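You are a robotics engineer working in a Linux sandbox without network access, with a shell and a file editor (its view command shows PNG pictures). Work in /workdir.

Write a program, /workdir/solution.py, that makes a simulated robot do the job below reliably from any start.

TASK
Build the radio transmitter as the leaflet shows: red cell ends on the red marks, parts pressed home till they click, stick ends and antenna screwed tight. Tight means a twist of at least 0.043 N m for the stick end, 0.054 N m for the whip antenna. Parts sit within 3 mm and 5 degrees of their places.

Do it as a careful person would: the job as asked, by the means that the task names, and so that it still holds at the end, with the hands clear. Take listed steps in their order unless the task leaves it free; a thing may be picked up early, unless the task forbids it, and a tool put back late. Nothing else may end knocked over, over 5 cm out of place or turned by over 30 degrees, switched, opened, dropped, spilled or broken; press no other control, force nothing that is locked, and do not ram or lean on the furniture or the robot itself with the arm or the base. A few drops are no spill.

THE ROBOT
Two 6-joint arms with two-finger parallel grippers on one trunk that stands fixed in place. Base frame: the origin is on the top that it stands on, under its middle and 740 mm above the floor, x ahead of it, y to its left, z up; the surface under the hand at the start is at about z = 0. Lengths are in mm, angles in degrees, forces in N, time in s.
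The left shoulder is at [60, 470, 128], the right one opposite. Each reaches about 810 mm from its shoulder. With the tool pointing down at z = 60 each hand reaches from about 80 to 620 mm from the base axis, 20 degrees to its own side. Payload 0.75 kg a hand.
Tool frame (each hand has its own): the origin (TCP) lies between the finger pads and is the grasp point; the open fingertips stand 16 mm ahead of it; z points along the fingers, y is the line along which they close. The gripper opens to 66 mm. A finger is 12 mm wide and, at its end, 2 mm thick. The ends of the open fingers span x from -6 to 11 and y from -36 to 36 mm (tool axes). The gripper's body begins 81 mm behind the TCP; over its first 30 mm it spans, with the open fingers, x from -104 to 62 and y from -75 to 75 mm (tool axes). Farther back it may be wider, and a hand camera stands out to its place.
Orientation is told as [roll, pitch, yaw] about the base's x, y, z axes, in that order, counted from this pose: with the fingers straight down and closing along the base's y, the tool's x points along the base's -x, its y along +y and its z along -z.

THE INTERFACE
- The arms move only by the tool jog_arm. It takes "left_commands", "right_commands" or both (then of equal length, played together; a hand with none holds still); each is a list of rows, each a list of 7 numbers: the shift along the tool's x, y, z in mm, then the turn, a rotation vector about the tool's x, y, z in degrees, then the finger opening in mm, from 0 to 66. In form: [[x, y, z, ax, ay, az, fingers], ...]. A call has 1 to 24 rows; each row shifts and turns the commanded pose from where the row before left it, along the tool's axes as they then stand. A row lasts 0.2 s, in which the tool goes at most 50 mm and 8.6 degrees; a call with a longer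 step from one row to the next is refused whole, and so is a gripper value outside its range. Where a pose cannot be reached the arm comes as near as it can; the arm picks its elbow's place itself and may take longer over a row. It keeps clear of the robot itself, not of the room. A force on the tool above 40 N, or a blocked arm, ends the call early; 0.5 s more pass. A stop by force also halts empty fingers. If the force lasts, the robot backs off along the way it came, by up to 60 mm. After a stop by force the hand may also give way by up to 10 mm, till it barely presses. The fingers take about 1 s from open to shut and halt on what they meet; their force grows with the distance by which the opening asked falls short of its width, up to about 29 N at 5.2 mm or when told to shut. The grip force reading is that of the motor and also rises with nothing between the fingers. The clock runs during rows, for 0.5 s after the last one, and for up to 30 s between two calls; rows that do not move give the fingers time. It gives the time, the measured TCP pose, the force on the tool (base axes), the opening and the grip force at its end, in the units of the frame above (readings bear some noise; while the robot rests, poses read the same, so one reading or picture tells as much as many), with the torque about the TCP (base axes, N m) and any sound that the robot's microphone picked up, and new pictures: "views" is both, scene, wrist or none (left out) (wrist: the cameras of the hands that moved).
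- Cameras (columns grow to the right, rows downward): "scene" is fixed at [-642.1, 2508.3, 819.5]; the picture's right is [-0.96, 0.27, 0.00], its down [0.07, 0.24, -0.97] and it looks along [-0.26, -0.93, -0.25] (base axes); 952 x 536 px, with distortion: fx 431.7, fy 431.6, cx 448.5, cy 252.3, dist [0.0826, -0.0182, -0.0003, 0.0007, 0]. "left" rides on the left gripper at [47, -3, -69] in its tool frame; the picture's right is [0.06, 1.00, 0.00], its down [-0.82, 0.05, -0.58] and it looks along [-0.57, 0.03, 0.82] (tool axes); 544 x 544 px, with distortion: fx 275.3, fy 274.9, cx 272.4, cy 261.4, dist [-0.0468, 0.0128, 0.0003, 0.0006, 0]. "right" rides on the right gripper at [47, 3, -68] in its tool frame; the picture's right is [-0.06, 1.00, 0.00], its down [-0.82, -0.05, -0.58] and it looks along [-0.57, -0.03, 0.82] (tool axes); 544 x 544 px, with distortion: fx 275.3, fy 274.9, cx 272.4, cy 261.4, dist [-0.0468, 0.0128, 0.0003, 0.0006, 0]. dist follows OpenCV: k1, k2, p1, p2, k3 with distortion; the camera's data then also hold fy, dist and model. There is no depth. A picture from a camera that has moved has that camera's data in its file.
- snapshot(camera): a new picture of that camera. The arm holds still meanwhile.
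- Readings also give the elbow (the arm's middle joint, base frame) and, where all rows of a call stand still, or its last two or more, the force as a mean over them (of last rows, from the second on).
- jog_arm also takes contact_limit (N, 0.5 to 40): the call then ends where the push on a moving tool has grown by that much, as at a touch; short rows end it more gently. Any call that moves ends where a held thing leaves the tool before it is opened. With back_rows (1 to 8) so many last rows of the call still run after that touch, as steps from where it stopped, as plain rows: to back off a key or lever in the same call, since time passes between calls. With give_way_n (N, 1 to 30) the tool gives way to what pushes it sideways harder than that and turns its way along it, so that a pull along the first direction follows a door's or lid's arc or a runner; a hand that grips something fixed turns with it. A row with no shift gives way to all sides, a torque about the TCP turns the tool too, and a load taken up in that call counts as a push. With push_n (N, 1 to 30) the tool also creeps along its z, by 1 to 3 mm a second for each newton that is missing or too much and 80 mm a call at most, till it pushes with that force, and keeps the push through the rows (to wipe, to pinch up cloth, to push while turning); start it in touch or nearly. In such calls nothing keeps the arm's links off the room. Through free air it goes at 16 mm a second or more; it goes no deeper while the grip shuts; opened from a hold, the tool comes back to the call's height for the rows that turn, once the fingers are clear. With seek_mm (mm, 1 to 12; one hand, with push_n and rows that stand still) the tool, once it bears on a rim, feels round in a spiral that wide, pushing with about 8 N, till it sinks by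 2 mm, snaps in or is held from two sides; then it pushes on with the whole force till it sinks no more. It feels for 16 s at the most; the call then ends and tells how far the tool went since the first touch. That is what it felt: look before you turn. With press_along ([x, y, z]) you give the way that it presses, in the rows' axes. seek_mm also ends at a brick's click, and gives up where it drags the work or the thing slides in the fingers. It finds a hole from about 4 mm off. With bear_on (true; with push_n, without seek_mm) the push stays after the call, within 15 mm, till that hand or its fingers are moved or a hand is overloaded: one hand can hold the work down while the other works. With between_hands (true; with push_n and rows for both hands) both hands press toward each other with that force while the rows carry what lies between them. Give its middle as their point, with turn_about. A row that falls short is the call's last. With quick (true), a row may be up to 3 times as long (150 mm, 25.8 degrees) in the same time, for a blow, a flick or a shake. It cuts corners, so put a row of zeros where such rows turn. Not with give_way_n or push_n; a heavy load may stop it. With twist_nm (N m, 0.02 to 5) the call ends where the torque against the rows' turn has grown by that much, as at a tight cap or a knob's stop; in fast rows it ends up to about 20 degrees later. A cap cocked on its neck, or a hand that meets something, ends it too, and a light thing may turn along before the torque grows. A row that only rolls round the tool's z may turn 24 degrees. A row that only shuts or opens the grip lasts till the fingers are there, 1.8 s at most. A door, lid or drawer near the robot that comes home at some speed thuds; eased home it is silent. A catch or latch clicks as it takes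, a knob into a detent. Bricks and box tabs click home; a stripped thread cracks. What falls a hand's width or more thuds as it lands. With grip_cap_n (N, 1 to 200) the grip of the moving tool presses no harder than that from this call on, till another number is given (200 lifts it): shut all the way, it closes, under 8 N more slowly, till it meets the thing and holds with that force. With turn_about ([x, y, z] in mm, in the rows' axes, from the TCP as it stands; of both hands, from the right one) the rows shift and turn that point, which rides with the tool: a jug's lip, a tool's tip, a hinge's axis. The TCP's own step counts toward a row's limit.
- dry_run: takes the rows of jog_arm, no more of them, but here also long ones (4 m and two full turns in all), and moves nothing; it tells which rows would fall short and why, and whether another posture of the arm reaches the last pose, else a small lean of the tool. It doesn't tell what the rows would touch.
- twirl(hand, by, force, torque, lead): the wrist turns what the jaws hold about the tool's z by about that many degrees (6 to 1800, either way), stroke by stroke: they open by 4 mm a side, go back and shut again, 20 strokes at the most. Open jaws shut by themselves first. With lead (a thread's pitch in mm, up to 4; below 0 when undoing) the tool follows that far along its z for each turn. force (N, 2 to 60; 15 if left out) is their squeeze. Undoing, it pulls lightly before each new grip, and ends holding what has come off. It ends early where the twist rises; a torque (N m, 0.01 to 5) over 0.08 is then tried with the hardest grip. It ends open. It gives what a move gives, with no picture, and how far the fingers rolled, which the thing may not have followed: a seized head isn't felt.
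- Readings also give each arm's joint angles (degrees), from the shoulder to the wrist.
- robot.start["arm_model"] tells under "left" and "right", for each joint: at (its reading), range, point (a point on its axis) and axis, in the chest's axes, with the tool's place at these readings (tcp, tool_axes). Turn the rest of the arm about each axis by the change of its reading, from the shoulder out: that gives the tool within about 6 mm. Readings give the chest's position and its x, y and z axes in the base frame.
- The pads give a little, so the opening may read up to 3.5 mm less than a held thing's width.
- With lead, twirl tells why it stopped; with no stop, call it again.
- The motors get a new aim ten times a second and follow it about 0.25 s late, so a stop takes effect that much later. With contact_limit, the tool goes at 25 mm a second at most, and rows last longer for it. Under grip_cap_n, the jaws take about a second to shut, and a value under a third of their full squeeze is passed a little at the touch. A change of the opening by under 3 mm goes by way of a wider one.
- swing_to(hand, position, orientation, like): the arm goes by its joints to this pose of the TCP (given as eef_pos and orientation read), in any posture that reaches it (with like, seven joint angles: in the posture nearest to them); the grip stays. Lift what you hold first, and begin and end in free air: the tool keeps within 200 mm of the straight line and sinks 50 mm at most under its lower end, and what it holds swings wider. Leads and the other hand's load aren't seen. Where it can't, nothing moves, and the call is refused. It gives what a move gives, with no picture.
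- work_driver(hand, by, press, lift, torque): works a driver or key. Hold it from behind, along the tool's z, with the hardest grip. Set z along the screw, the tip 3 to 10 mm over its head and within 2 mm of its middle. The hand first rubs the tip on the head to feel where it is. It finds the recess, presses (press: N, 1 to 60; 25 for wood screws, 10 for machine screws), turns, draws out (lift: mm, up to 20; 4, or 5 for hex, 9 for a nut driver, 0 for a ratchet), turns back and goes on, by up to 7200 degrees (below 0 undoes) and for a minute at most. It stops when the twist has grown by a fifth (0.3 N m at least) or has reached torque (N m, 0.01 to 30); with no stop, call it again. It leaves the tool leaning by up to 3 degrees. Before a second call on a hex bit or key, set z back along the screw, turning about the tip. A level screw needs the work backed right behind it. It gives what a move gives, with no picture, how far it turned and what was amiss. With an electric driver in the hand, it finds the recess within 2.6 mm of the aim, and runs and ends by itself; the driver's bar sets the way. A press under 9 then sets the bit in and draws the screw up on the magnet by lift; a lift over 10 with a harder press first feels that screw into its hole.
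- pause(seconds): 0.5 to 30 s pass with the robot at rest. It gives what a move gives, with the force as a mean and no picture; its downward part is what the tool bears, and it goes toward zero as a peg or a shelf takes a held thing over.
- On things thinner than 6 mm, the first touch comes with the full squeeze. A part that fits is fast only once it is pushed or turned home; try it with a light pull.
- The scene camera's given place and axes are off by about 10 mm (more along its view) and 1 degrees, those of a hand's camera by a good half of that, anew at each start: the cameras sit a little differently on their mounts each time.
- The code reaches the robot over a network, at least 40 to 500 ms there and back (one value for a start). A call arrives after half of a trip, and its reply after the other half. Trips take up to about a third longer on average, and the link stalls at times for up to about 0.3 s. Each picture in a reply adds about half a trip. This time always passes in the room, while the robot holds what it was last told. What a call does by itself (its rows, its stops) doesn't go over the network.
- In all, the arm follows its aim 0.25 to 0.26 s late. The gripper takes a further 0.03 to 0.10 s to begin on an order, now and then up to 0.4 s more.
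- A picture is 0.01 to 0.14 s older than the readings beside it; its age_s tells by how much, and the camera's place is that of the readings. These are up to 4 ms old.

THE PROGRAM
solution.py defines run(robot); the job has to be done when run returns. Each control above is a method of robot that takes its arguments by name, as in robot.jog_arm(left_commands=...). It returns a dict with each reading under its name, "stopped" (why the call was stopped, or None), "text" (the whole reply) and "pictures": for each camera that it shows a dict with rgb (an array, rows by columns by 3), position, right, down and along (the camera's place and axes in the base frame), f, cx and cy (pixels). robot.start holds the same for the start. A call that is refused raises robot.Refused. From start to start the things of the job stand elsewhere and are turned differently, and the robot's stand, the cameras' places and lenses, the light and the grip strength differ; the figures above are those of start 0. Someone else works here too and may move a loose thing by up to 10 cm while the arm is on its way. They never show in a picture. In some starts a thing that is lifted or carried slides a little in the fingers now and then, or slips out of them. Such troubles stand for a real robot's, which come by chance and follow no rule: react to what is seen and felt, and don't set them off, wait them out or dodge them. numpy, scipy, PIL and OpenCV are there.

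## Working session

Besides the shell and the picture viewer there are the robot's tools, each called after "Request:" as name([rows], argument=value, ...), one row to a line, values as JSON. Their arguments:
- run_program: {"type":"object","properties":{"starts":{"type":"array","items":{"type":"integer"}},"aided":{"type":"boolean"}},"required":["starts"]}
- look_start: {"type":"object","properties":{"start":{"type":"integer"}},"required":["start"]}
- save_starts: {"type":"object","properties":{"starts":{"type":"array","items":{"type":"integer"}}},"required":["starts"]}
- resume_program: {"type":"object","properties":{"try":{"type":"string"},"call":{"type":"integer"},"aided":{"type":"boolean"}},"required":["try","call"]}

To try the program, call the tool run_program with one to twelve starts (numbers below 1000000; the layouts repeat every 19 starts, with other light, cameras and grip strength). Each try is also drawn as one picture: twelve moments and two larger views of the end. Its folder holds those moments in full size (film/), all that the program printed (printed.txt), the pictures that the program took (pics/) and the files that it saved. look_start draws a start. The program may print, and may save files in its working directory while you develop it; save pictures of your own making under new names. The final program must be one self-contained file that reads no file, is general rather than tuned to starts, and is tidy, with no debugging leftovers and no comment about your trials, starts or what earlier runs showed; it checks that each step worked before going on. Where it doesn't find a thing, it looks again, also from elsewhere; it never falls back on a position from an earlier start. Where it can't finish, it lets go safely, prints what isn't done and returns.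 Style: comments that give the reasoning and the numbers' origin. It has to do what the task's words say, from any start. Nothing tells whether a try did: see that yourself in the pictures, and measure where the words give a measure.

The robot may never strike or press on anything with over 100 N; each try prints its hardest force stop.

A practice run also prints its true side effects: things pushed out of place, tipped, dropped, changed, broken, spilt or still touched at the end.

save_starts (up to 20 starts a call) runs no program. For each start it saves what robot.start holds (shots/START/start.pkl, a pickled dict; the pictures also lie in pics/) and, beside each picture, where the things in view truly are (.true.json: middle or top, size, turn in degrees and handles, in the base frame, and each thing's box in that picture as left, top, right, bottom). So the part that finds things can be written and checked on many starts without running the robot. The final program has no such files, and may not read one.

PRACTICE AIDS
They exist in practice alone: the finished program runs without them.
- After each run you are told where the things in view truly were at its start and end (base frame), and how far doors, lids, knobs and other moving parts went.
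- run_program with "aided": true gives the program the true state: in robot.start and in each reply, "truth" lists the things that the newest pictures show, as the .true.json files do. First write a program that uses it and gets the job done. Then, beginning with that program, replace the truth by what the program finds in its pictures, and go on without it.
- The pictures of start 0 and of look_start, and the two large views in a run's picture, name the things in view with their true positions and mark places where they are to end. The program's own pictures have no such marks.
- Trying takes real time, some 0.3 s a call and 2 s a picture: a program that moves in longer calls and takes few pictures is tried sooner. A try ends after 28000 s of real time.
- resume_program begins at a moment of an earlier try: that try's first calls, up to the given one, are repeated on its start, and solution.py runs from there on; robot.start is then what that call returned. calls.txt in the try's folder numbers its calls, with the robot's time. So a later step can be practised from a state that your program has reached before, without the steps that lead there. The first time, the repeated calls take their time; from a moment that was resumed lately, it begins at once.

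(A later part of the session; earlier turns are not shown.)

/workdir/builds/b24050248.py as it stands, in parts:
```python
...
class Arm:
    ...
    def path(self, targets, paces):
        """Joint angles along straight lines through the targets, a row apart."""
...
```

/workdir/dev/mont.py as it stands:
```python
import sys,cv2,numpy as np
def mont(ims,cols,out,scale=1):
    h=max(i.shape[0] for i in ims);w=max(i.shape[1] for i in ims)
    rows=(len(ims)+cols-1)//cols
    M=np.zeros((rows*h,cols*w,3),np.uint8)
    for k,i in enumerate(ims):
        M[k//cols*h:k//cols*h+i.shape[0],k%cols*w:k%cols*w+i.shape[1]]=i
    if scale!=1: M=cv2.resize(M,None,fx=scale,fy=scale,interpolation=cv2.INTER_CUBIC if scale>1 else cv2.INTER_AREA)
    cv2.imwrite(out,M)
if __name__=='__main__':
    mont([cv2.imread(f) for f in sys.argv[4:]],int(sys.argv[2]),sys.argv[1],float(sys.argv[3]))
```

```bash
cd /workdir; cat src/g_table.py; cat dev/x_topple.py; cat dev/proxy.py
```

```text
# ---------------------------------------------------------------- what lies where

# The robot's own parts on the table, as blocks: x, y, yaw, half length, half width, height.
STAND = [(0, 0, 0, 58, 58, 48), (0, 0, 0, 36, 36, 400), (60, 470, 0, 85, 85, 180), (60, -470, 0, 85, 85, 180)]
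CLEARLY = 5.0  # a lead in merit, for 20 px of edge, that overturns the stance which a part was thought to have


@dataclass(eq=False)
class Part:
    kind: Kind
    pose: np.ndarray  # in the base frame; in the case's once it is fitted
    stance: Stance = None  # while it is loose

    def spot(self):
        """The level pose on the table at which it is loose."""
        pose = self.pose @ inverse(self.stance.rest)
        return level(*pose[:2, 3], 0, yaw_of(pose))

    def blocks(self, parent=np.eye(4)):
        """Its body, and the knob or stick on it."""
        if self.stance and self.stance.fallen:
            spot, (length, width, height) = self.spot(), self.stance.size
            return [(*spot[:2, 3], yaw_of(spot), length / 2, width / 2, height)]
        pose, (length, width, height) = parent @ self.pose, self.kind.size
        x, y, z = pose[:3, 3]
        return [(x, y, yaw_of(pose), length / 2, width / 2, z + height), (x, y, 0, 4, 4, z + self.kind.top)]


def clearance(points, blocks):
    """The least distance of some points from some blocks; below 0 if one is inside."""
    x, y, yaw, half_x, half_y, top = np.transpose(blocks)
    east, north = points[:, :1] - x, points[:, 1:2] - y
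    cosine, sine = np.cos(np.radians(yaw)), np.sin(np.radians(yaw))
    out = np.stack([np.abs(east * cosine + north * sine) - half_x, np.abs(north * cosine - east * sine) - half_y,
                    points[:, 2:] - top])
    return (np.linalg.norm(np.maximum(out, 0), axis=0) + np.minimum(out.max(0), 0)).min()


class Table:
    """The case, the parts on it, the parts still loose and whatever else is in the way."""

    def __init__(self):
        self.case = None
        self.loose, self.fitted = [], []
        self.decoys = []  # taken for parts from afar, but not borne out from close by
        self.mishaps = []  # poses of the tool with which a part could not be taken
        self.clutter = Clutter()

    def free_sites(self, kind):
        taken = [tuple(part.pose[:2, 3]) for part in self.fitted if part.kind is kind]
        return [site for site in kind.sites if site not in taken]

    def assembly(self, without=None):
        """The case's shape with the parts that are on it."""
        shape = Shape(CASE.spacing)
        for part in self.fitted:
            if part is not without:
                shape.add(part.kind.shape, part.pose)
        shape.edges = shape.edges[shape.edges[:, 0, 2] > DECK + 1]  # lower ones are lost in pockets and shadows
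        return shape.add(CASE, np.eye(4))

    def see_case(self, picture, part, pose):
        """The case's pose as a close picture shows it, with the arm's present error in it.

        The part that is being fitted, at the given pose, only hides things.
        """
        shape = self.assembly(part).add(part.kind.shape, inverse(self.case) @ pose, edges=False)
        view = inverse(picture.camera) @ self.case
        trials = [view @ level(0, 0, z) for z in (-1, 0, 1)]
        starts = search_edges(picture, shape, trials, grid((view[:3, 0], 8, 1), (view[:3, 1], 8, 1)), 3)
        prior = spread((5, 5, 0.6), (0.1, 0.1, 2))  # it slides and turns when pushed, but stays on the table
        fit = max((fit_edges(picture, shape, start, prior, view) for start in [view, *starts]),
                  key=lambda one: one.votes)
        seen = picture.camera @ fit.pose
        keep('case', None, [(p.kind.name, p.pose) for p in self.fitted if p is not part], fit.pose, None, None)  # DEV
        say('   case', fit.support, fit.votes, gap(self.case, seen))  # DEV
        if fit.support < 0.3:
            raise Trouble("the case is not where it was")
        self.case = level(*seen[:2, 3], 0, yaw_of(seen))
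        return seen

    def blocks(self, without=None, on_case=False):
        """All that the hand must keep clear of; on the case, only what stands above its deck."""
        blocks = STAND + [block for part in self.loose if part is not without for block in part.blocks()]
        blocks += [block for part in self.fitted if part is not without for block in part.blocks(self.case)]
        if not on_case:
            blocks.append((*apply(self.case, CASE_MIDDLE)[:2], yaw_of(self.case), *CASE_SIZE[:2] / 2, CASE_SIZE[2]))
        return np.array(blocks)

    def room(self, point, without=None):
        """The radius of the bare table round a point."""
        return min(clearance(np.array([[*point[:2], 0]]), self.blocks(without)), self.clutter.room(point))


def match(picture, stance, spot, span):
    """The best fit of a part near a level pose on the table, however it is turned."""
    def fit(start, rise, tilt):
        prior = spread((8, 8, rise), (0.1, tilt, 10 if stance.symmetry else 0.05), inverse(stance.rest))
        return fit_part(picture, shape, start, prior)

    view = inverse(picture.camera)
    shape = stance.afar if picture.camera[2, 3] > 220 else stance.shape  # there a pixel is nearly 1 mm
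    period = stance.symmetry or 10
    slim = stance.size[0] > 2 * stance.size[1]  # then its yaw is known but for half a turn
    yaws = [half + yaw for half in range(0, period, 180) for yaw in range(-8, 9, 2)] if slim else range(0, period, 10)
    trials = [view @ spot @ level(0, 0, 0, wrapped(yaw, period)) @ stance.rest for yaw in yaws]
    starts = search_edges(picture, shape, trials, grid((view[:3, 0], span, 1.5), (view[:3, 1], span, 1.5)), 2.5)
    best = max((fit(start, 0.25, 0.1) for start in starts), key=lambda one: one.support, default=Fit(trials[0]))
    if stance.lying and period == 360:  # its two ends differ little
        about = inverse(stance.rest) @ level(0, 0, 0, 180) @ stance.rest
        return max(best, fit(best.pose @ about, 0.25, 0.1), key=lambda one: one.merit)
    if stance.kind is CELL and starts:  # it may have rolled onto something thin; all else stands flat
        raised = fit(fit(best.pose, 4, 4).pose, 4, 4)
        if (picture.camera @ raised.pose)[2, 3] > 2 and raised.support > best.support + 0.03:
            return raised
    return best


def wrong_way_up(picture, kind, pose):
    """Whether the end of a cap that faces the camera belies its pose: the hole is in the underside."""
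    eye = inverse(pose)[:3, 3]
    if not kind.bore or abs(unit(eye - Z * kind.size[2] / 2)[2]) < 0.35:  # seen at under 20 degrees
        return False
    radii = np.array([0.7 * kind.bore, (kind.bore + kind.size[0] / 2) / 2])
    circles = radii[:, None, None] * around(Z, np.arange(24)[:, None] / 24) + Z * kind.size[2] * (eye[2] > 0)
    inner, outer = np.log(picture.sample(picture.project(apply(pose, circles))) + BLACK_LEVEL).mean(-1)
    darker = np.median(outer - inner)  # a hole gives 0.4 or more, a shadow across the top up to 0.15
    say('   hole', darker, 'top' if eye[2] > 0 else 'bottom')  # DEV
    return (darker > 0.27) == (eye[2] > 0)


def recognise(picture, part):
    """The stance of a loose part, and its fit.  From some sides two stances look much alike."""
    kind, stances = part.kind, loose_stances(part.kind)
    fits = {stance: match(picture, stance, part.spot(), 12) for stance in dict.fromkeys([part.stance, *stances])}
    stance = max(fits, key=lambda one: fits[one].merit + CLEARLY * (one is part.stance))
    say('   stances', *['%s%d:%.2f/%.1f' % ('*' * (s is part.stance), np.degrees(np.arccos(s.rest[2, 2].round(3))), f.support, f.merit) for s, f in fits.items()])  # DEV
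    fit = fits[stance]
    if fit.support and wrong_way_up(picture, kind, fit.pose):
        fit.pose = fit.pose @ frame(turn(X * 180), Z * kind.size[2])
        stance = nearest_stance(kind, picture.camera @ fit.pose)
    return stance, fit


def examine(charts, stance, spot):
    """Judge a patch by its edges in the nearest pictures (glare can spoil one): support and pose."""
    def remoteness(picture):
        """The distance of the patch's middle; it counts for more if parts of the patch are hidden."""
        seen = apply(inverse(picture.camera) @ spot, points)
        return np.linalg.norm(seen.mean(0)) / (picture.shows(picture.project(seen)).mean() ** 2 + 1e-3)

    half_x, half_y = np.array(stance.size[:2]) / 2
    points = grid((X, half_x, half_x), (Y, half_y, half_y)) + Z * CHART_HEIGHT
    pictures, best = sorted((chart.picture for chart in charts), key=remoteness), (0, spot)
    for picture in pictures[:3]:
        if best[0] < 0.8 and remoteness(picture) < 1.7 * remoteness(pictures[0]):
            fit = match(picture, stance, spot, 9)
            best = (fit.support, picture.camera @ fit.pose) if fit.support > best[0] else best
    return best


def find_parts(charts, stances, kinds, blocks, decoys=()):
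    """Parts of these kinds, for which both colour and edges speak, outside the blocks."""
    def vacant(pose, others):
        return clearance(pose[None, :3, 3], [*blocks, *(block for part in others for block in part.blocks())]) > 6

    parts = []
    for stance in stances:
        missing = kinds.count(stance.kind) - sum(part.kind is stance.kind for part in parts)
        sightings, tried = [], []
        taken = parts + [decoy for decoy in decoys if decoy.kind is stance.kind]
        patches = [patch for chart in charts if missing for patch in chart.patches(stance.size, stance.colour)]
        for merit, spot in sorted(patches, key=lambda patch: -patch[0]):
            fresh = len(tried) < 12 and all(distance(spot, other) > 8 for other in tried)
            if fresh and vacant(spot, taken + [part for _, part in sightings]):
                tried.append(spot)
                support, pose = examine(charts, stance, spot)
                if support > 0.6:
                    sightings.append((merit * support, Part(stance.kind, pose, stance)))
        for score, part in sorted(sightings, key=lambda sighting: -sighting[0]):
            part.score = score  # DEV
            if missing and score > 0.28 and vacant(part.pose, parts):  # colour and edges each over half
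                parts.append(part)
                missing -= 1
            elif score: say('    spare', stance.kind.name, round(score, 2), part.pose[:2, 3].round())  # DEV
    return parts


def find_case(picture, shape):
    """The case's pose in the base frame, or None.  The camera's pose may be off by some degrees."""
    view, best = inverse(picture.camera), Fit(np.eye(4))
    shifts = grid((view[:3, 0], 28, 4), (view[:3, 1], 28, 4), (view[:3, 2], 20, 20))
    for _, spot in Chart(picture).patches(CASE_SIZE, None, 3):
        trials = [view @ spot @ level(0, 0, 0, half + yaw) for half in (0, 180) for yaw in range(-8, 9, 4)]
        for start in search_edges(picture, shape, trials, shifts, 4, 2):
            fit = fit_edges(picture, shape, start, spread(30, 6), reaches=(10, 6, 4, 2))
            best = fit if fit.votes > best.votes else best
    say('   find case', best.support, best.votes)  # DEV
    seen = picture.camera @ best.pose
    return level(*seen[:2, 3], 0, yaw_of(seen)) if best.support > 0.6 and best.votes > 100 else None


import traceback
def topple(job,part,yaws,stance=None):
    stance=stance or part.stance;kind=part.kind
    P=Planner(job.table,job.arms,part,kind.sites[0])
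    g=P.easiest([FallenGrasp(kind,a,y,38,stance,76) for a in job.arms for y in yaws],[part.pose])
    say('TOPPLE',kind.name,g.cost)
    if g.cost>6: return False
    goal=P.refuge(g.grasp)
    job.approach(part,g.grasp);job.load=load=pick(part,g.grasp);load.see(withdraw(load.arm,kind))
    job.see_part(set_down(load,goal),part);job.load=None
    return True
def stand(job,part):
    for _ in range(8):
        if not part.stance.fallen: say('STANDS',part.kind.name,part.pose[:3,3]);return
        plan=Planner(job.table,job.arms,part,part.kind.sites[0]).best()
        say('PLAN',part.kind.name,part.pose[:3,3],part.pose[:3,2],plan.cost,plan.grasp and (plan.grasp.arm.side,plan.grasp.yaw,plan.grasp.lean,plan.grasp.swing,plan.goal[:3,3]))
        if not plan.grasp: return
        if not job.approach(part,plan.grasp): continue
        job.load=load=pick(part,plan.grasp);load.see(withdraw(load.arm,part.kind))
        job.see_part(set_down(load,plan.goal),part);job.load=None
def stage1(job):
    job.calibrate();job.survey(STANCES)
    for kind in (BUTTON,WHEEL,END):
        for i,part in enumerate([p for p in job.table.loose if p.kind is kind]):
            try:
                if kind is BUTTON: topple(job,part,(0,180)) if i==0 else topple(job,part,(90,270))
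                elif topple(job,part,YAWS) and i==1 and part.stance.lying: topple(job,part,(180,))
            except Trouble as t: say('TROUBLE',t);job.free_hands()
    drop(job,[p for p in job.table.loose if p.kind is ANTENNA][0],30)
def drop(job,part,height):
    kind=part.kind;P=Planner(job.table,job.arms,part,kind.sites[0])
    g=min([(c+abs(g.lean)/10,i,g) for i,(c,g) in enumerate(P.starts(part.pose)[:40]) if possible(g,part.pose,kind.lift)])[2]
    goal=P.refuge(g);job.approach(part,g);load=pick(part,g);withdraw(g.arm,kind);a=g.arm
    tool=a.pulled_in(load.tool_for(shifted(goal,Z*height)));way=unit((tool-a.pose)[:3,3]*(1,1,0))
    travel(a,a.pulled_in(shifted(tool,-way*25+Z*0)),load,rest=0);a.opening=min(g.width+14,66);say('DROP',kind.name,goal[:2,3])
    try: a.move(a.pulled_in(shifted(tool,way*45)),pace=20)
    except Trouble as t: say(t)
    a.look(a.pulled_in(shifted(a.pose,Z*70)))
def stage2(job):
    try:
        for kind in LEAFLET: job.complete(kind)
    except Trouble as t: say('GIVING UP',t)
    job.finish()
def run(robot):
    try:
        if 'RUN' in globals(): robot,job=resume(robot,RUN,CALL)
        else:
            robot=Proxy(robot);job=Job(robot);stage1(job);PROXY.save(job)
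        stage2(job)
    except Exception: say(traceback.format_exc());raise
    say('END')
import pickle,time,sys
np.set_printoptions(precision=2,suppress=True,linewidth=190)
PROXY=None
def the_proxy(): return PROXY
class Proxy:
    def __init__(s,robot,n=0):
        global PROXY;PROXY=s
        s.r=robot;s.start=robot.start;s.Refused=robot.Refused;s.n=n;s.f=open('calls.pkl','wb');s.log=open('log.txt','w');s.t0=time.time();s.dump('start',{},robot.start)
    def __reduce__(s): return the_proxy,()
    def dump(s,name,kw,r):
        r=dict(r)
        for k,p in (r.get('pictures') or {}).items():
            if k!='scene': cv2.imwrite(f'p{s.n:04d}_{k}.png',p['rgb'][...,::-1])
        r['pictures']={k:{a:b for a,b in p.items() if a!='rgb'} for k,p in (r.get('pictures') or {}).items()};pickle.dump((s.n,name,kw,r),s.f);s.f.flush()
    def say(s,*a):
        print('[%d %.0fs]'%(s.n,time.time()-s.t0),*[('%.2f'%x if isinstance(x,float) else x) for x in a],file=s.log);s.log.flush()
    def save(s,obj):
        with open(f'state{s.n}.pkl','wb') as f:
            p=pickle.Pickler(f);p.persistent_id=lambda o:o.name if isinstance(o,Kind) else str((STANCES+FALLEN).index(o)) if isinstance(o,Stance) else None;p.dump(obj)
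        s.say('STATE saved')
    def __getattr__(s,name):
        def f(**kw):
            t=time.time();r=getattr(s.r,name)(**kw);s.n+=1;s.dump(name,dict(kw,real=time.time()-t,at=t-s.t0),r)
            if 'text' in r and (extra(r) or r.get('stopped')): s.say('   *',name,r.get('stopped'),extra(r))
            return r
        return f
def say(*a): PROXY.say(*a)
def keep(tag,*items):
    with open('fits.pkl','ab') as f: pickle.dump((PROXY.n,tag,*items),f)
STD=('clock','chest','left_','right_','left joints','right joints','truth')
def extra(r): return [l for l in r['text'].split('\n') if not l.startswith(STD)]

def resume(robot,run,n):
    import glob
    robot=Proxy(robot,n);u=pickle.Unpickler(open(glob.glob(f'/workdir/runs/{run}*/state{n}.pkl')[0],'rb'));u.persistent_load=({k.name:k for k in LEAFLET}|{str(i):s for i,s in enumerate(STANCES+FALLEN)}).get
    return robot,u.load()
```

```bash
cd /workdir; cat src/e_arm.py; sed -n 1,277p src/c_shapes.py
```

```text
# ---------------------------------------------------------------- one arm

REACH, FULL_REACH = 597.0, 603.0  # from shoulder to wrist: as planned for, and at a pinch; it is straight at 606
# By how much each joint comes to rest short of its command, going down and going up in angle,
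# and what the arm's weight adds to that at the shoulder: the means of the readings in free air.
LAG = np.array([[-0.15, -0.75, -0.85, -0.1, -0.2, -0.1], [0.15, 0.2, -0.05, 0.15, 0.25, 0.2]])
WEIGHT_LAG = np.outer([-2.2, -0.8], np.eye(6)[1])
STILL = np.array([0.02, 0.03, 0.04, 0.06, 0.06, 0.15])  # joint errors worth about 0.2 mm at the tool
STIFFNESS = np.array([0.75, 4.63, 3.96, 1.37, 0.65, 0.18])  # N m per degree, from the joints' give under load
HOLD = np.zeros(6)  # a row that stands still
HARDEST_GRIP = 200  # as a cap on the grip, this lifts it
CALL_ROWS, ROW_SHIFT, ROW_TURN, ROW_ROLL = 24, 49, 8.4, 23.5  # just within the limits of jog_arm


class Trouble(Exception):
    """A step did not work out; whoever asked for it may try it another way."""


class Arm:
    """Moves one arm to true poses, in spite of its friction, and takes its pictures."""

    def __init__(self, robot, side):
        self.robot, self.side, self.chain = robot, side, Chain(robot.start, side)
        self.wrist_in_tool = apply(inverse(self.chain.tool_at_home), self.chain.points[4])
        self.clockwise = -np.sign(self.chain.axes[5, 2])  # the last joint's sense; the arms mirror each other
        self.opening = OPEN
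        self.aim = None  # the commanded joint angles, where they are known
        self.learnt = np.zeros_like(LAG)  # what this arm's lags have over the mean ones
        self.rising = np.zeros(6, int)  # the way that each joint went last, as a row of LAG
        self.sounds = ""  # all that was heard since this was last emptied
        self.take(robot.start)

    def take(self, reply):
        """Note a reply.  The pose is read ten times finer than the joints, so they come from it."""
        self.reply, self.width = reply, reply[self.side + "_width"]
        self.sounds += str(reply.get("heard") or "")
        rough = np.array(reply[self.side + "_joint angles"])[JOINTS]
        fine = self.chain.solve(read_pose(reply, self.side), rough, self.chain.told)
        self.joints = rough if fine is None else fine
        self.pose = self.chain.true(self.joints)
        return reply

    def stretch(self, pose):
        """The distance from the shoulder to the wrist."""
        return np.linalg.norm(apply(pose, self.wrist_in_tool) - self.chain.shoulder)

    def bearing(self, pose):
        """The compass direction from the shoulder to the wrist."""
        x, y, _ = apply(pose, self.wrist_in_tool) - self.chain.shoulder
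        return np.degrees(np.arctan2(y, x))

    def roll(self, pose):
        """Roughly the last joint's angle at a pose."""
        return self.clockwise * wrapped(self.bearing(pose) - yaw_of(pose @ frame(FINGERS_DOWN)))

    def pulled_in(self, pose, stretch=REACH - 8):
        """The pose, moved toward the shoulder over the table as far as the reach requires."""
        x, y, z = apply(pose, self.wrist_in_tool) - self.chain.shoulder
        excess = np.hypot(x, y) - np.sqrt(max(stretch ** 2 - z ** 2, 0))
        return shifted(pose, -unit((x, y, 0)) * max(excess, 0))

    def leaned_out(self, pose):
        """The pose, with its fingertips kept and its wrist leaned toward the shoulder as the reach requires."""
        axis = np.cross(turn(Z * self.bearing(pose)) @ X, Z)
        options = (leaned(pose, apply(pose, Z * (TIP - 4)), axis, lean) for lean in np.arange(0, 40, 0.5))
        return next((option for option in options if self.stretch(option) < REACH - 1), pose)

    def posture(self, pose):
        """The elbow-up joint angles for a pose, or None if it is out of reach."""
        if self.stretch(pose) > FULL_REACH:
            return None
        seed = np.array([self.bearing(pose) * self.chain.axes[0, 2], 20, 70, 0, 80, self.roll(pose)])
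        joints = self.chain.solve(pose, seed, self.chain.true)
        low, high = self.chain.ranges.T
        return None if joints is None or (joints < low + 3).any() or (joints > high - 3).any() else joints

    def call(self, control, **arguments):
        try:
            return self.take(control(**arguments))
        except self.robot.Refused as refusal:
            self.aim = None
            raise Trouble(f"a move of the {self.side} arm was refused: {refusal}") from None

    def jog(self, steps, **options):
        """Send steps of the tool as rows, with the fingers at their present opening."""
        rows = [[*map(float, change), float(self.opening)] for change in steps]
        return self.call(self.robot.jog_arm, **{self.side + "_commands": rows}, **options)

    def lags(self, joints):
        return LAG + WEIGHT_LAG * self.chain.levers(joints) + self.learnt

    def regain_aim(self):
        """A call that is stopped leaves the command somewhere unknown; a swing sets it anew."""
        self.aim = self.joints + self.lags(self.joints)[self.rising, range(6)]
        told = self.chain.told(self.aim)
        angles = Rotation.from_matrix(told[:3, :3] @ FINGERS_DOWN).as_euler("xyz", degrees=True)
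        self.call(self.robot.swing_to, hand=self.side, position=told[:3, 3].tolist(),
                  orientation=angles.tolist(), like=np.insert(self.aim, 2, 0).tolist())

    def follow(self, aims, rest, views="none"):
        """Command joint angles one after the other, as rows within the limits of a row."""
        steps, last = [], self.chain.told(self.aim)
        for pose in map(self.chain.told, aims):
            change = gap(last, pose)
            parts = int(max(np.linalg.norm(change[:3]) / ROW_SHIFT, np.linalg.norm(change[3:]) / ROW_TURN)) + 1
            poses = [last @ step(change * k / parts) for k in range(parts + 1)]
            steps += [gap(a, b) for a, b in zip(poses, poses[1:])]
            last = pose
        steps += [HOLD] * rest
        self.aim = None
        while steps:
            rows, steps = steps[:CALL_ROWS], steps[CALL_ROWS:]
            reply = self.jog(rows, views="none" if steps else views)
            if reply["stopped"] or "out of reach" in reply["text"]:
                raise Trouble(f"the {self.side} arm fell short: {reply['stopped'] or 'out of reach'}")
        self.aim = aims[-1]

    def path(self, targets, paces):
        """Joint angles along straight lines through the targets, a row apart."""
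        path, start = [], self.joints
        for target, pace in zip(targets, np.broadcast_to(paces, len(targets))):
            end = self.posture(target)
            if end is None:
                raise Trouble("a pose is out of reach")
            origin, swing = self.chain.true(start), end - start
            turning = np.linalg.norm(gap(origin, self.chain.true(start + swing / 10))[3:]) * 10
            run = target[:3, 3] - origin[:3, 3]
            count = int(max(np.linalg.norm(run) / pace, turning / 6.5)) + 1  # leaves room for the lags
            for share in np.arange(1, count) / count:
                between = frame(self.chain.true(start + share * swing)[:3, :3], origin[:3, 3] + share * run)
                joints = self.chain.solve(between, start + share * swing, self.chain.true)
                path.append(start + share * swing if joints is None else joints)
            path.append(end)
            start = end
        return path

    def move(self, *targets, pace=40, rest=3, views="none", free=True):
        """Go through the targets, at mm a row.  Each joint is commanded past its goal by its lag.

        The lags are learnt from each move through free air.  Three rows of rest let the arm settle.
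        """
        if self.aim is None:
            self.regain_aim()
        if distance(self.pose, targets[-1]) > 100:
            self.learnt /= 2  # it was learnt for another posture
        aims, goal, turned_at = [self.aim], self.joints.copy(), self.joints.copy()
        for joints in self.path(targets, pace):
            moving = np.abs(joints - goal) > STILL
            rising = np.where(moving, joints > goal, self.rising).astype(int)
            turned_at = np.where(rising != self.rising, goal, turned_at)
            goal, self.rising = np.where(moving, joints, goal), rising
            aims.append(np.where(moving, goal + self.lags(goal)[rising, range(6)], aims[-1]))
        before = self.joints  # DEV
        self.follow(aims[1:], rest, views)
        keep('move', self.side, dict(aims=np.array(aims), before=before, joints=self.joints, goal=goal, rising=self.rising, turned_at=turned_at, free=free, rest=rest, levers=self.chain.levers(goal), learnt=self.learnt, miss=self.miss(targets[-1]), width=self.width, opening=self.opening), None, None, None)  # DEV
        if free and rest >= 3:
            # What a joint lacks tells most about the way that it went, and something about the other.
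            lacking = np.clip(self.aim - self.joints - self.lags(goal)[self.rising, range(6)], -0.8, 0.8)
            shares = np.where(np.arange(2)[:, None] == self.rising, 0.7, 0.45)
            self.learnt = np.clip(self.learnt + shares * lacking * (np.abs(goal - turned_at) > STILL), -1.5, 1.5)

    def miss(self, target):
        """How far the fingertips are from where they should be: sideways, in height, in lean."""
        offset = apply(self.pose, Z * TIP) - apply(target, Z * TIP)
        return np.hypot(*offset[:2]), abs(offset[2]), lean_of(inverse(self.pose) @ target)

    def near(self, target, within):
        return np.less(self.miss(target), within).all()

    def check_way(self, target):
        """Low over the table a move ends within 6 mm and 1 degree of its target, unless it meets something."""
        if not self.near(target, (9, 9, 3)):
            raise Trouble(f"something is in the way of the {self.side} hand")

    def settle(self, target, within, tries=3):
        """Go to a pose nearby, and correct until the readings agree with it."""
        for _ in range(tries):
            if not self.near(target, within):
                self.move(target, pace=8)

    def bear(self, force, point, rest=3):
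        """Press straight down at a point: each joint is commanded to give its share of the load.

        A deeper command along a straight line would push sideways too, as the arm gives unevenly.
        """
        if self.aim is None:
            self.regain_aim()
        _, points, axes = self.chain.links(self.chain.bent(self.joints))
        torques = np.cross(axes, point - points) @ (-Z * force) / 1000
        aim = self.joints + self.lags(self.joints).mean(0) + torques / STIFFNESS
        self.follow(np.linspace(self.aim, aim, 4)[1:], rest)

    def spin(self, roll, pace=ROW_ROLL, **options):
        """Set the fingers, then turn the last joint alone; tell whether that was stopped."""
        if self.aim is None:
            self.regain_aim()
        aim, self.aim = self.aim, None
        angle = roll - self.clockwise * aim[5]
        rows = min(int(abs(angle) / pace) + 1, CALL_ROWS - 2)
        if self.jog([HOLD] + [np.r_[0, 0, 0, Z * angle / rows]] * rows + [HOLD], **options)["stopped"]:
            self.regain_aim()  # at once, as the arm sags without the lead on its command
            return True
        self.aim, self.rising[5] = np.r_[aim[:5], self.clockwise * roll], self.clockwise * angle > 0
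        return False

    def grip(self, opening, squeeze=HARDEST_GRIP):
        """Move the fingers alone; such a row lasts till they are there."""
        self.opening = min(opening, OPEN)
        self.jog([HOLD], grip_cap_n=squeeze)

    def picture(self):
        """The picture that came with the last reply, with the camera's true pose."""
        picture = Picture(self.reply["pictures"][self.side])
        picture.camera = self.pose @ self.chain.mount()
        mask_fingers(picture, inverse(self.chain.mount()), self.width)
        return picture

    def look(self, *targets, **options):
        """Take a picture, after going through the targets if there are any."""
        if targets:
            self.move(*targets, views="wrist", **options)
        else:
            self.jog([HOLD], views="wrist")
        return self.picture()


def find_fingers(chain, views):
    """Where the tool is in its camera's frame, from pictures of the fingers at several openings."""
    expected, prior = inverse(chain.given_mount), spread(15, 0.7)

    def refine(pose):
        for reaches in ((12, 8, 5), (5, 3), (2, 2)):
            result = Fit(pose)
            for picture, shape in views:
                centre = pose if result.votes else frame(expected[:3, :3], pose[:3, 3])
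                fit = fit_edges(picture, shape, pose, prior + result.information, centre, reaches)
                result = Fit(fit.pose, result.support + fit.support / len(views), result.votes + fit.votes,
                             result.information + fit.information)
                pose = fit.pose
        return result

    for picture, _ in views:
        picture.free[:] = 1
    # Dark things behind a finger can mislead the search in one picture, so each has its try.
    shifts = grid((X, 14, 2), (Y, 14, 2), (Z, 33, 3))  # nearly three times the spread of the mount
    return max((refine(search_edges(picture, shape, [expected], shifts, 6)[0]) for picture, shape in views),
               key=lambda fit: fit.support)


# ---------------------------------------------------------------- the kit
# Sizes were measured in close pictures of the kit.  A part's origin is the middle of its
# underside.  The case's x runs along its long side, its y toward the row of the antenna.

FLOOR, TIER, DECK = 20.8, 20.4, 30.0  # heights of the pocket floors, the cell tier, the white deck
CASE_SIZE, CASE_MIDDLE = np.array([190, 136, 40]), np.array([0, 6, DECK])


def case_shape():
    shape = Shape(2.0)
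    shape.patch(0, 28.5, DECK, 94, 44.5, LIGHT)  # the deck and the foot of its walls
    for out, run in ((94 * X, 44.5 * Y), (-94 * X, 44.5 * Y), (44.5 * Y, 94 * X), (-44.5 * Y, 94 * X)):
        middle = (0, 28.5, TIER) + out
        shape.line(middle - run, middle + run, Z, LIGHT, (unit(out), unit(out)))
    shape.add(turned_shape((DECK, 38.3), 2.85, YELLOW), level(0, 59))  # the antenna's stud
    shape.patch(0, 12, DECK, 22.4, 17.4, DARK)  # the screen's pocket and its gold contact
    shape.patch(0, 12, 20.7, 9.4, 1.7, LIGHT)
    for sign in (-1, 1):
        shape.patch(sign * 56, 16, DECK, 20.4, 20.4, DARK)  # a gimbal's pocket and contact
        shape.patch(sign * 56, 16, 20.7, 9.4, 1.7, LIGHT)
        shape.patch(sign * 78, 59, DECK, 8.4, 7.4, DARK)  # a button's pocket
        shape.patch(sign * 40 + 15, -42, TIER, 6.15, 8.15, RED)  # a cell's red mark
        shape.box((sign * 22.4, sign * 35.6), (-16, 73), (FLOOR, DECK))  # walls, which hide the floors
        shape.box((sign * 76.4, sign * 94), (-16, 51), (FLOOR, DECK))
        shape.box((sign * 73, sign * 77), (-53.2, -30.8), (TIER, 33.5))
    shape.box((-94, 94), (-16, -5.4), (FLOOR, DECK))
    shape.box((-69, 69), (36.4, 73), (FLOOR, DECK))
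    shape.box((-7, 7), (-53.2, -30.8), (TIER, 33.5))
    return shape


def block_shape(half_x, half_y, height, tint, spacing=1.0):
    shape = Shape(spacing)
    shape.box((-half_x, half_x), (-half_y, half_y), (0, height), tint)
    return shape


def turned_shape(heights, radii, tint, rims=(True, True)):
    shape = Shape(0.7)
    shape.cone(Z * heights[0], Z * heights[1], radii, tint, rims)
    return shape


def screen_shape():
    shape = block_shape(21.75, 16.8, 20.1, DARK)
    shape.patch(0, 3.2, 20.5, 18.6, 10.65, LIGHT)  # the display, and the three keys that tell its front
    for x, tint in ((-12.4, RED), (0, LIGHT), (12.4, LIGHT)):
        shape.patch(x, -12.15, 20.5, 3.6, 2.65, tint)
    return shape


def button_shape():
    shape = block_shape(7.7, 6.75, 20.2, GREEN, 0.7)
    shape.cone(Z * 20.2, Z * 26.2, 3.2, DARK, rims=(False, True))  # the knob and its collar
    shape.ring(Z * 22.8, 5.0, -GREEN)
    return shape


def gimbal_shape():
    shape = block_shape(19.9, 19.9, 21, DARK)
    shape.cone(Z * 21, Z * 25.3, 11)  # the boss, the stick and its threaded end
    shape.ring(Z * 25.3, 11, LIGHT)
    shape.cone(Z * 28, Z * 36, 4, ANY, rims=(False, False))
    shape.cone(Z * 36, Z * 46, 2, ANY, rims=(False, False))
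    return shape


def bezel_shape():
    shape = block_shape(25.75, 25.75, 16.3, BLUE)
    shape.ring(Z * 16.3, 15.95, -BLUE)
    return shape


def cell_shape():
    shape, axis = Shape(), Z * 8.8
    shape.cone(axis - 32.5 * X, axis + 19.8 * X, 8.8, PURPLE, rims=(True, False))
    shape.cone(axis + 19.8 * X, axis + 31 * X, 8.8, RED, rims=(False, True))  # a nub stands out from it
    shape.band(axis + 19.8 * X, 8.8, unit([0.4, 0, -1]), X)  # from purple to red
    return shape


def cover_shape():
    shape = block_shape(80.8, 14.5, 21.1, ANY, 1.5)  # in the hand's shadow the table is no lighter than it
    for x in range(-12, 13, 4):  # its grille
        shape.patch(x, 0, 21.9, 0.85, 9.9, DARK)
    shape.repeats = [X * x for x in (-8, -4, 4, 8)]
    return shape


def antenna_shape(in_holder=False):
    shape = turned_shape((28, 84), (6.3, 4.1), DARK, rims=(False, True))
    shape.cone(Z * 14.8, Z * 28, 6.3)
    if in_holder:
        shape.cone(Z * -5, Z * 0, 18.2, ANY, rims=(True, False))
        shape.cone(Z * 0, Z * 14.8, 12)
        shape.ring(Z * 14.8, 12, LIGHT)
        shape.ring(Z * 14.8, 8.25, DARK)
    else:
        shape.cone(Z * 0, Z * 14.8, 6.8, YELLOW, rims=(True, False))
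        shape.band(Z * 14.8, 6.8, unit([-1, -0.8, -0.2]), Z)  # from its brass foot to the black whip
    return shape


@dataclass(eq=False)
class Kind:
    """One sort of part, and how it goes onto the case."""
    name: str
    shape: Shape
    size: tuple  # length, width and height of its body
    symmetry: int  # the turn after which it looks the same; 0 if it is round
    grip: float  # the fingertips' height over its underside: they must clear the case
    sites: list  # where its middle belongs on the case
    # Heights of its underside: where it lands beside its place, below which it is surely in its
    # place, and where it is home (for a screw: where its thread begins).
    rim: float
    gate: float
    seat: float
    stem: float = 0.0  # the height of a knob or stick that stands on its body
    bore: float = 0.0  # the radius of the hole in a cap's underside, its only difference from the top
    clip: bool = True  # whether it clicks home; a gimbal is held by its bezel instead
    turns: int = 0  # of its thread, if it is screwed on
    twist: float = 0.0  # N m that count as tight, by the task

    @property
    def top(self):
        return max(self.size[2], self.stem)

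    @property
    def lift(self):
        """How far the fingers rise from their grip to be clear of its top."""
        return self.top - self.grip + 6

    @property
    def hover(self):
        """How far they rise for the camera to see all of it."""
        return max(self.lift + 8, 40)


def pair(x, y):
    return [(-x, y), (x, y)]


SCREEN = Kind("screen", screen_shape(), (44, 34, 21), symmetry=360, grip=13,
              sites=[(0, 12)], rim=DECK, gate=28.3, seat=FLOOR)
BUTTON = Kind("button", button_shape(), (16, 14, 20), symmetry=180, grip=13,
              sites=pair(78, 59), rim=DECK, gate=28, seat=FLOOR, stem=27)
WHEEL = Kind("wheel", turned_shape((0, 14.4), 8.45, YELLOW), (17, 17, 15), symmetry=0, grip=4,
             sites=pair(42, 59), rim=40, gate=36.5, seat=31, bore=3.4)
CELL = Kind("cell", cell_shape(), (65, 17.5, 17.5), symmetry=360, grip=3.5,  # its red end is at +x, as the marks are
            sites=pair(40, -42), rim=33.5, gate=27.3, seat=FLOOR)
COVER = Kind("cover", cover_shape(), (161, 29, 22), symmetry=180, grip=10,
             sites=[(0, -42)], rim=34.5, gate=30, seat=19.8)
GIMBAL = Kind("gimbal", gimbal_shape(), (40, 40, 21), symmetry=90, grip=13,
              sites=pair(56, 16), rim=DECK, gate=27, seat=FLOOR, stem=46, clip=False)
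BEZEL = Kind("bezel", bezel_shape(), (52, 52, 16), symmetry=90, grip=5,
             sites=pair(56, 16), rim=41, gate=36, seat=30.4)
END = Kind("stick end", turned_shape((0, 14.7), 6.85, RED), (14, 14, 15), symmetry=0, grip=4,
           sites=pair(56, 16), rim=66, gate=64.3, seat=62.3, bore=2.8, clip=False, turns=6, twist=0.043)
ANTENNA = Kind("antenna", antenna_shape(), (13, 13, 85), symmetry=0, grip=20,
               sites=[(0, 59)], rim=39, gate=36.3, seat=33, clip=False, turns=4, twist=0.054)
LEAFLET = [SCREEN, BUTTON, WHEEL, CELL, COVER, GIMBAL, BEZEL, END, ANTENNA]  # its steps, in order
CASE = case_shape()


@dataclass(eq=False)
class Stance:
    """A way in which a part may be found on the table."""
    kind: Kind
    colour: tuple  # direction (degrees) and distance of its colour from the table's; None for grey
    shape: Shape = None
    size: tuple = None
    rest: np.ndarray = field(default_factory=frame)  # its pose if it stood at the table's origin
    afar: Shape = None  # its shape without the details that only close pictures show

    def __post_init__(self):
        self.shape, self.size = self.shape or self.kind.shape, self.size or self.kind.size
        self.afar = self.afar or self.shape

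    @property
    def fallen(self):
        return self.rest[2, 2] < 0.5

    @property
    def lying(self):
        return abs(self.rest[2, 2]) < 0.5

    @property
    def symmetry(self):
        """The turn on the table after which its outline is the same."""
        return (180 if self.kind.bore else 360) if self.lying else self.kind.symmetry

    def toppled(self, angle, spin=0):
        """The stance after a spin about the part's axis and a fall toward +x."""
        rotation = turn(Y * angle) @ turn(Z * spin)
        size = tuple(abs(rotation).round() @ self.size)
        rest = frame(rotation, Z * size[2] / 2) @ level(0, 0, -self.size[2] / 2)
        return replace(self, size=size, rest=rest)


# The largest come first, so that a cell's red end is not taken for a stick end.
# The colours are the parts' medians in the COLOUR_PLANE of a chart.
STANCES = [Stance(COVER, None, afar=block_shape(80.8, 14.5, 21.1, DARK, 1.5)),
           Stance(BEZEL, (-114, 0.66)),
           Stance(SCREEN, None),
           Stance(GIMBAL, None),
           Stance(CELL, (-72, 0.46)),
           Stance(ANTENNA, (64, 0.17), antenna_shape(in_holder=True), (32, 32, 20), rest=level(0, 0, 5)),
           Stance(WHEEL, (84, 0.62)),
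           Stance(BUTTON, (179, 0.4), afar=block_shape(7.7, 6.75, 20.2, unit(GREEN + DARK / 2))),
           Stance(END, (33, 0.7)),
           Stance(ANTENNA, (72, 0.3))]
STANDING = {stance.kind: stance for stance in STANCES}  # how each is left when it is set down
# The slender parts may topple when they drop.  Lying, the antenna shows mostly its black whip.
FALLEN = [STANDING[kind].toppled(angle) for kind in (WHEEL, END) for angle in (90, 180)]
FALLEN += [STANDING[BUTTON].toppled(90, spin) for spin in (0, 90)] + [Stance(ANTENNA, None).toppled(90)]


def loose_stances(kind):
    """The ways in which a part may come to rest on the bare table."""
    return [STANDING[kind], *(stance for stance in FALLEN if stance.kind is kind)]


def nearest_stance(kind, pose):
    """The stance in which a part's axis has most nearly this slope."""
    return min(loose_stances(kind), key=lambda stance: abs(stance.rest[2, 2] - pose[2, 2]))


# ---------------------------------------------------------------- the gripper
# Opening, tips, body and camera are from the robot's description, the fingers' outline from pictures.

OPEN = 66.0
TIP = 16.0  # the fingertips stand this far ahead of the TCP
PAD_MIDDLE = 2.5  # along the tool's x, near the tips


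def finger_lines(width):
    """For each finger: its upper outline and its lower inner edge, both from the tip backward."""
    lines = np.array([[(8.0, 2.1, 16), (16.25, 19.8, -25)], [(-1.0, -0.25, 16), (-16.05, 3.95, -25)]])
    return [(sign, (lines + Y * width / 2) * (1, sign, 1)) for sign in (-1, 1)]


def finger_shape(width):
    shape = Shape(1.5)
    for sign, (upper, lower) in finger_lines(width):
        up, down = upper[1] - upper[0], lower[1] - lower[0]
        tip = np.array([3.5, sign * (width / 2 - 0.2), 14.9])
        shape.line(upper[0] + 0.06 * up, upper[0] + 0.7 * up, -X - Z, DARK, (X, X))
        shape.line(lower[0] + 0.03 * down, lower[0] + 1.2 * down, sign * Y, DARK, (X, X))
        shape.line(tip + 4.5 * X, tip - 4.5 * X, sign * Y, DARK, (X, X))
    return shape


def mask_fingers(picture, tool, width):
    """Mark what the fingers and their brackets cover; the tool's pose is in the camera's frame."""
    covered = np.zeros_like(picture.free)
    for sign, lines in finger_lines(width):
        outer, inner = (picture.project(apply(tool, np.linspace(a, a + 1.6 * (b - a), 30))) for a, b in lines)
        # The brackets spread sideways from 40 px below the tips.
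        shoulder = outer[outer[:, 1] < outer[0, 1] + 40]
        border = picture.centre[0] + sign * 1000
        polygon = np.r_[shoulder, [(border, shoulder[-1, 1]), (border, 1500), (inner[-1, 0], 1500)], inner[::-1]]
        cv2.fillPoly(covered, [polygon.round().astype(np.int32)], 1)
    picture.free = 1 - cv2.dilate(covered, np.ones((7, 7)))


@lru_cache
def gripper_points(opening):
    """Points on the outside of the fingers, the camera and the gripper's body, in the tool's frame."""
    back = np.array([0, 4, 9, 15, 22, 30, 41, 55, 70, 85])[:, None, None]
    edges = np.array([(-1.4, 0, TIP), (-1.4, 2, TIP), (3.4, 2, TIP), (8.2, 2, TIP), (8.2, 0, TIP)])
    flare = np.array([(-0.36, 0, -1), (-0.36, 0.43, -1), (0, 0.43, -1), (0.2, 0.43, -1), (0.2, 0, -1)])
    finger = (edges + back * flare).reshape(-1, 3) + Y * opening / 2
    camera = (47, 0, -55) + grid((X, 15, 15), (Y, 24, 12))
    body = (-21, 0, -81) + grid((X, 83, 13.8), (Y, 75, 15))
    return np.r_[finger, finger * (1, -1, 1), camera, body]
```

```bash
cd /workdir; ls runs | tail -8; ls runs/039_start12 | grep -v png; grep -n -E "STATE|PLAN|TROUBLE|SURVEY|GIVING|DROP" runs/039_start12/log.txt | cut -c1-260; grep -n "gripper_points" -A22 src/d_chain.py src/f_survey.py src/a_geometry.py | head -60
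```

```text
036_start319
036_start320
036_start321
037_start315
038_start11
038_start3
039_start11
039_start12
calls.pkl
calls.txt
film
fits.pkl
log.txt
pics
printed.txt
solution.py
state113.pkl
state128.pkl
state159.pkl
state183.pkl
state200.pkl
state217.pkl
state234.pkl
state251.pkl
state268.pkl
state54.pkl
state73.pkl
state93.pkl
15:[45 144s] SURVEY 15 15 cover 477,46,88 1.00; bezel 281,438,61 0.69; bezel 311,328,13 0.65; screen 115,253,167 0.82; gimbal 136,170,61 0.96; gimbal 428,344,58 0.93; cell 169,93,89 0.89; cell 396,-36,177 0.75; antenna 492,-144,0 0.75; wheel 566,-182,0 0.97; w
25:[52 173s] DROP antenna [ 480. -150.]
26:[54 177s] STATE saved
27:[54 177s] STATE saved
28:[54 177s] PLAN screen [115.91 253.08] left 90 0 0.01  [ 0. 12.] 0.00
49:[73 231s] STATE saved
50:[73 231s] PLAN button [203.2  -84.58] left 180 0 0.79  [78. 59.] 180.00
71:[93 278s] STATE saved
72:[93 278s] PLAN button [ 334.63 -138.41] left 0 -30 9.66  [-78.  59.] 0.00
97:[113 322s] STATE saved
98:[113 322s] PLAN wheel [460.67 271.46] left 330 0 0.00  [42. 59.] 60.00
118:[128 358s] STATE saved
119:[128 359s] PLAN wheel [ 566.8  -182.99] right 60 -10 9.93 relay [135.   0.] 30.00
133:[144 394s] PLAN wheel [135.45   0.1 ] left 240 0 0.00  [-42.  59.] 180.00
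152:[159 432s] STATE saved
153:[159 432s] PLAN cell [169.18  93.99] left 180 0 0.87  [-40. -42.] 0.00
158:[166 447s] TROUBLE the left arm fell short: stopped in row 7 (left hand): the held thing left the tool; the commanded pose is now the measured one [('place', 'goal = self.fetch(kind)'), ('fetch', 'load.see(withdraw(load.arm, kind))'), ('withdraw', 'return 
161:[183 513s] SURVEY 10 10 cover 477,47,88 0.91; bezel 281,438,61 0.69; bezel 312,328,13 0.65; gimbal 428,343,58 0.93; gimbal 136,171,61 0.91; cell 396,-36,177 0.76; cell 245,92,91 0.62; stick end 435,39,0 0.89; stick end 334,239,0 0.84; antenna 455,-109,60 0
162:[183 513s] STATE saved
163:[183 513s] PLAN cell [396.41 -36.16] right 180 -10 1.02  [ 40. -42.] 0.00
184:[200 566s] STATE saved
185:[200 566s] TROUBLE no cell is within reach [('place', 'goal = self.fetch(kind)'), ('fetch', 'raise Trouble(f"no {kind.name} is within reach")')]
188:[217 631s] SURVEY 9 9 cover 477,46,88 0.92; bezel 280,438,61 0.70; bezel 311,328,13 0.66; gimbal 136,171,61 0.96; gimbal 428,343,58 0.92; cell 243,94,90 0.70; stick end 436,39,0 0.87; stick end 334,239,0 0.83; antenna 455,-109,60 0.58;
189:[217 631s] STATE saved
190:[217 631s] TROUBLE no cell is within reach [('place', 'goal = self.fetch(kind)'), ('fetch', 'raise Trouble(f"no {kind.name} is within reach")')]
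193:[234 706s] SURVEY 9 9 cover 477,46,88 0.91; bezel 281,439,61 0.69; bezel 311,328,13 0.66; gimbal 428,344,58 0.92; gimbal 136,170,61 0.90; cell 243,94,91 0.66; stick end 435,39,0 0.89; stick end 334,239,0 0.85; antenna 455,-109,60 0.58;
194:[234 706s] STATE saved
195:[234 706s] TROUBLE no cell is within reach [('place', 'goal = self.fetch(kind)'), ('fetch', 'raise Trouble(f"no {kind.name} is within reach")')]
198:[251 779s] SURVEY 9 9 cover 477,46,88 0.92; bezel 281,439,61 0.69; bezel 311,327,13 0.65; gimbal 136,171,61 0.94; gimbal 428,343,58 0.93; cell 243,94,91 0.71; stick end 436,39,0 0.88; stick end 334,239,0 0.79; antenna 455,-109,60 0.58;
199:[251 780s] STATE saved
200:[251 780s] TROUBLE no cell is within reach [('place', 'goal = self.fetch(kind)'), ('fetch', 'raise Trouble(f"no {kind.name} is within reach")')]
203:[268 853s] SURVEY 9 9 cover 477,47,88 0.91; bezel 281,439,61 0.69; bezel 311,328,13 0.65; gimbal 136,171,61 0.93; gimbal 428,343,58 0.92; cell 242,94,91 0.58; stick end 435,39,0 0.88; stick end 334,239,0 0.82; antenna 455,-109,60 0.58;
204:[268 853s] STATE saved
205:[268 853s] TROUBLE no cell is within reach [('place', 'goal = self.fetch(kind)'), ('fetch', 'raise Trouble(f"no {kind.name} is within reach")')]
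206:[268 853s] GIVING UP the step with the cell keeps failing
```

```bash
cd /workdir; ls runs/039_start12/p02[0-1]*; cat dev/rollchk.py | head -30; cat dev/pm.py | head -30
```

```text
runs/039_start12/p0202_left.png
runs/039_start12/p0203_left.png
runs/039_start12/p0204_left.png
runs/039_start12/p0205_left.png
runs/039_start12/p0206_left.png
runs/039_start12/p0207_left.png
runs/039_start12/p0208_left.png
runs/039_start12/p0209_left.png
runs/039_start12/p0211_right.png
runs/039_start12/p0212_right.png
runs/039_start12/p0213_right.png
runs/039_start12/p0214_right.png
runs/039_start12/p0215_right.png
runs/039_start12/p0216_right.png
runs/039_start12/p0217_right.png
runs/039_start12/p0219_left.png
from see import *
import io
def state(run,n):
    u=pickle.Unpickler(open(f'{run}/state{n}.pkl','rb'));u.persistent_load=({k.name:k for k in LEAFLET}|{str(i):s for i,s in enumerate(STANCES+FALLEN)}).get
    sys.modules['prog'].the_proxy=lambda:None
    return u.load()
def pictures(run,job):
    arms={a.side:a for a in job.arms}
    for n,name,kw,r in calls(run):
        for side in r['pictures']:
            if side!='scene' and n: a=arms[side];a.take(r);yield n,a
if __name__=='__main__':
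    run='/workdir/runs/038_start3';job=state(run,148)
    for n,a in pictures(run,job):
        if n<88: continue
        ch=Chart(a.picture())
        print(n,a.reply['clock'],[(round(m,2),s[:2,3].round().tolist()) for m,s in ch.patches((14,14),(33,.7)) if 100<s[0,3]<300 and -60<s[1,3]<80 and m>.45])
import sys,glob,cv2,json
sys.path.insert(0,'/workdir/dev')
from mont import mont
d=glob.glob('/workdir/runs/'+sys.argv[1]+'*')[0]
ims=[]
for n in sys.argv[5:]:
    f=glob.glob(d+'/pics/%03d_*.png'%int(n))[0]
    im=cv2.imread(f);p=json.load(open(f[:-4]+'.json'))['position']
    cv2.putText(im,f.split('/')[-1][:-4]+' %d %d %d'%tuple(p),(5,22),0,0.7,(0,255,255),2);ims.append(im)
mont(ims,int(sys.argv[3]),'/workdir/tmp/'+sys.argv[2]+'.png',float(sys.argv[4]))
```

```bash
cd /workdir; python - <<'P'
import sys,cv2
sys.path.insert(0,'dev')
from mont import mont
mont([cv2.imread(f'runs/039_start12/p0{n}_left.png') for n in (202,203,205,206)],2,'tmp/m.png',1.0)
P
```

```text
(no output)
```

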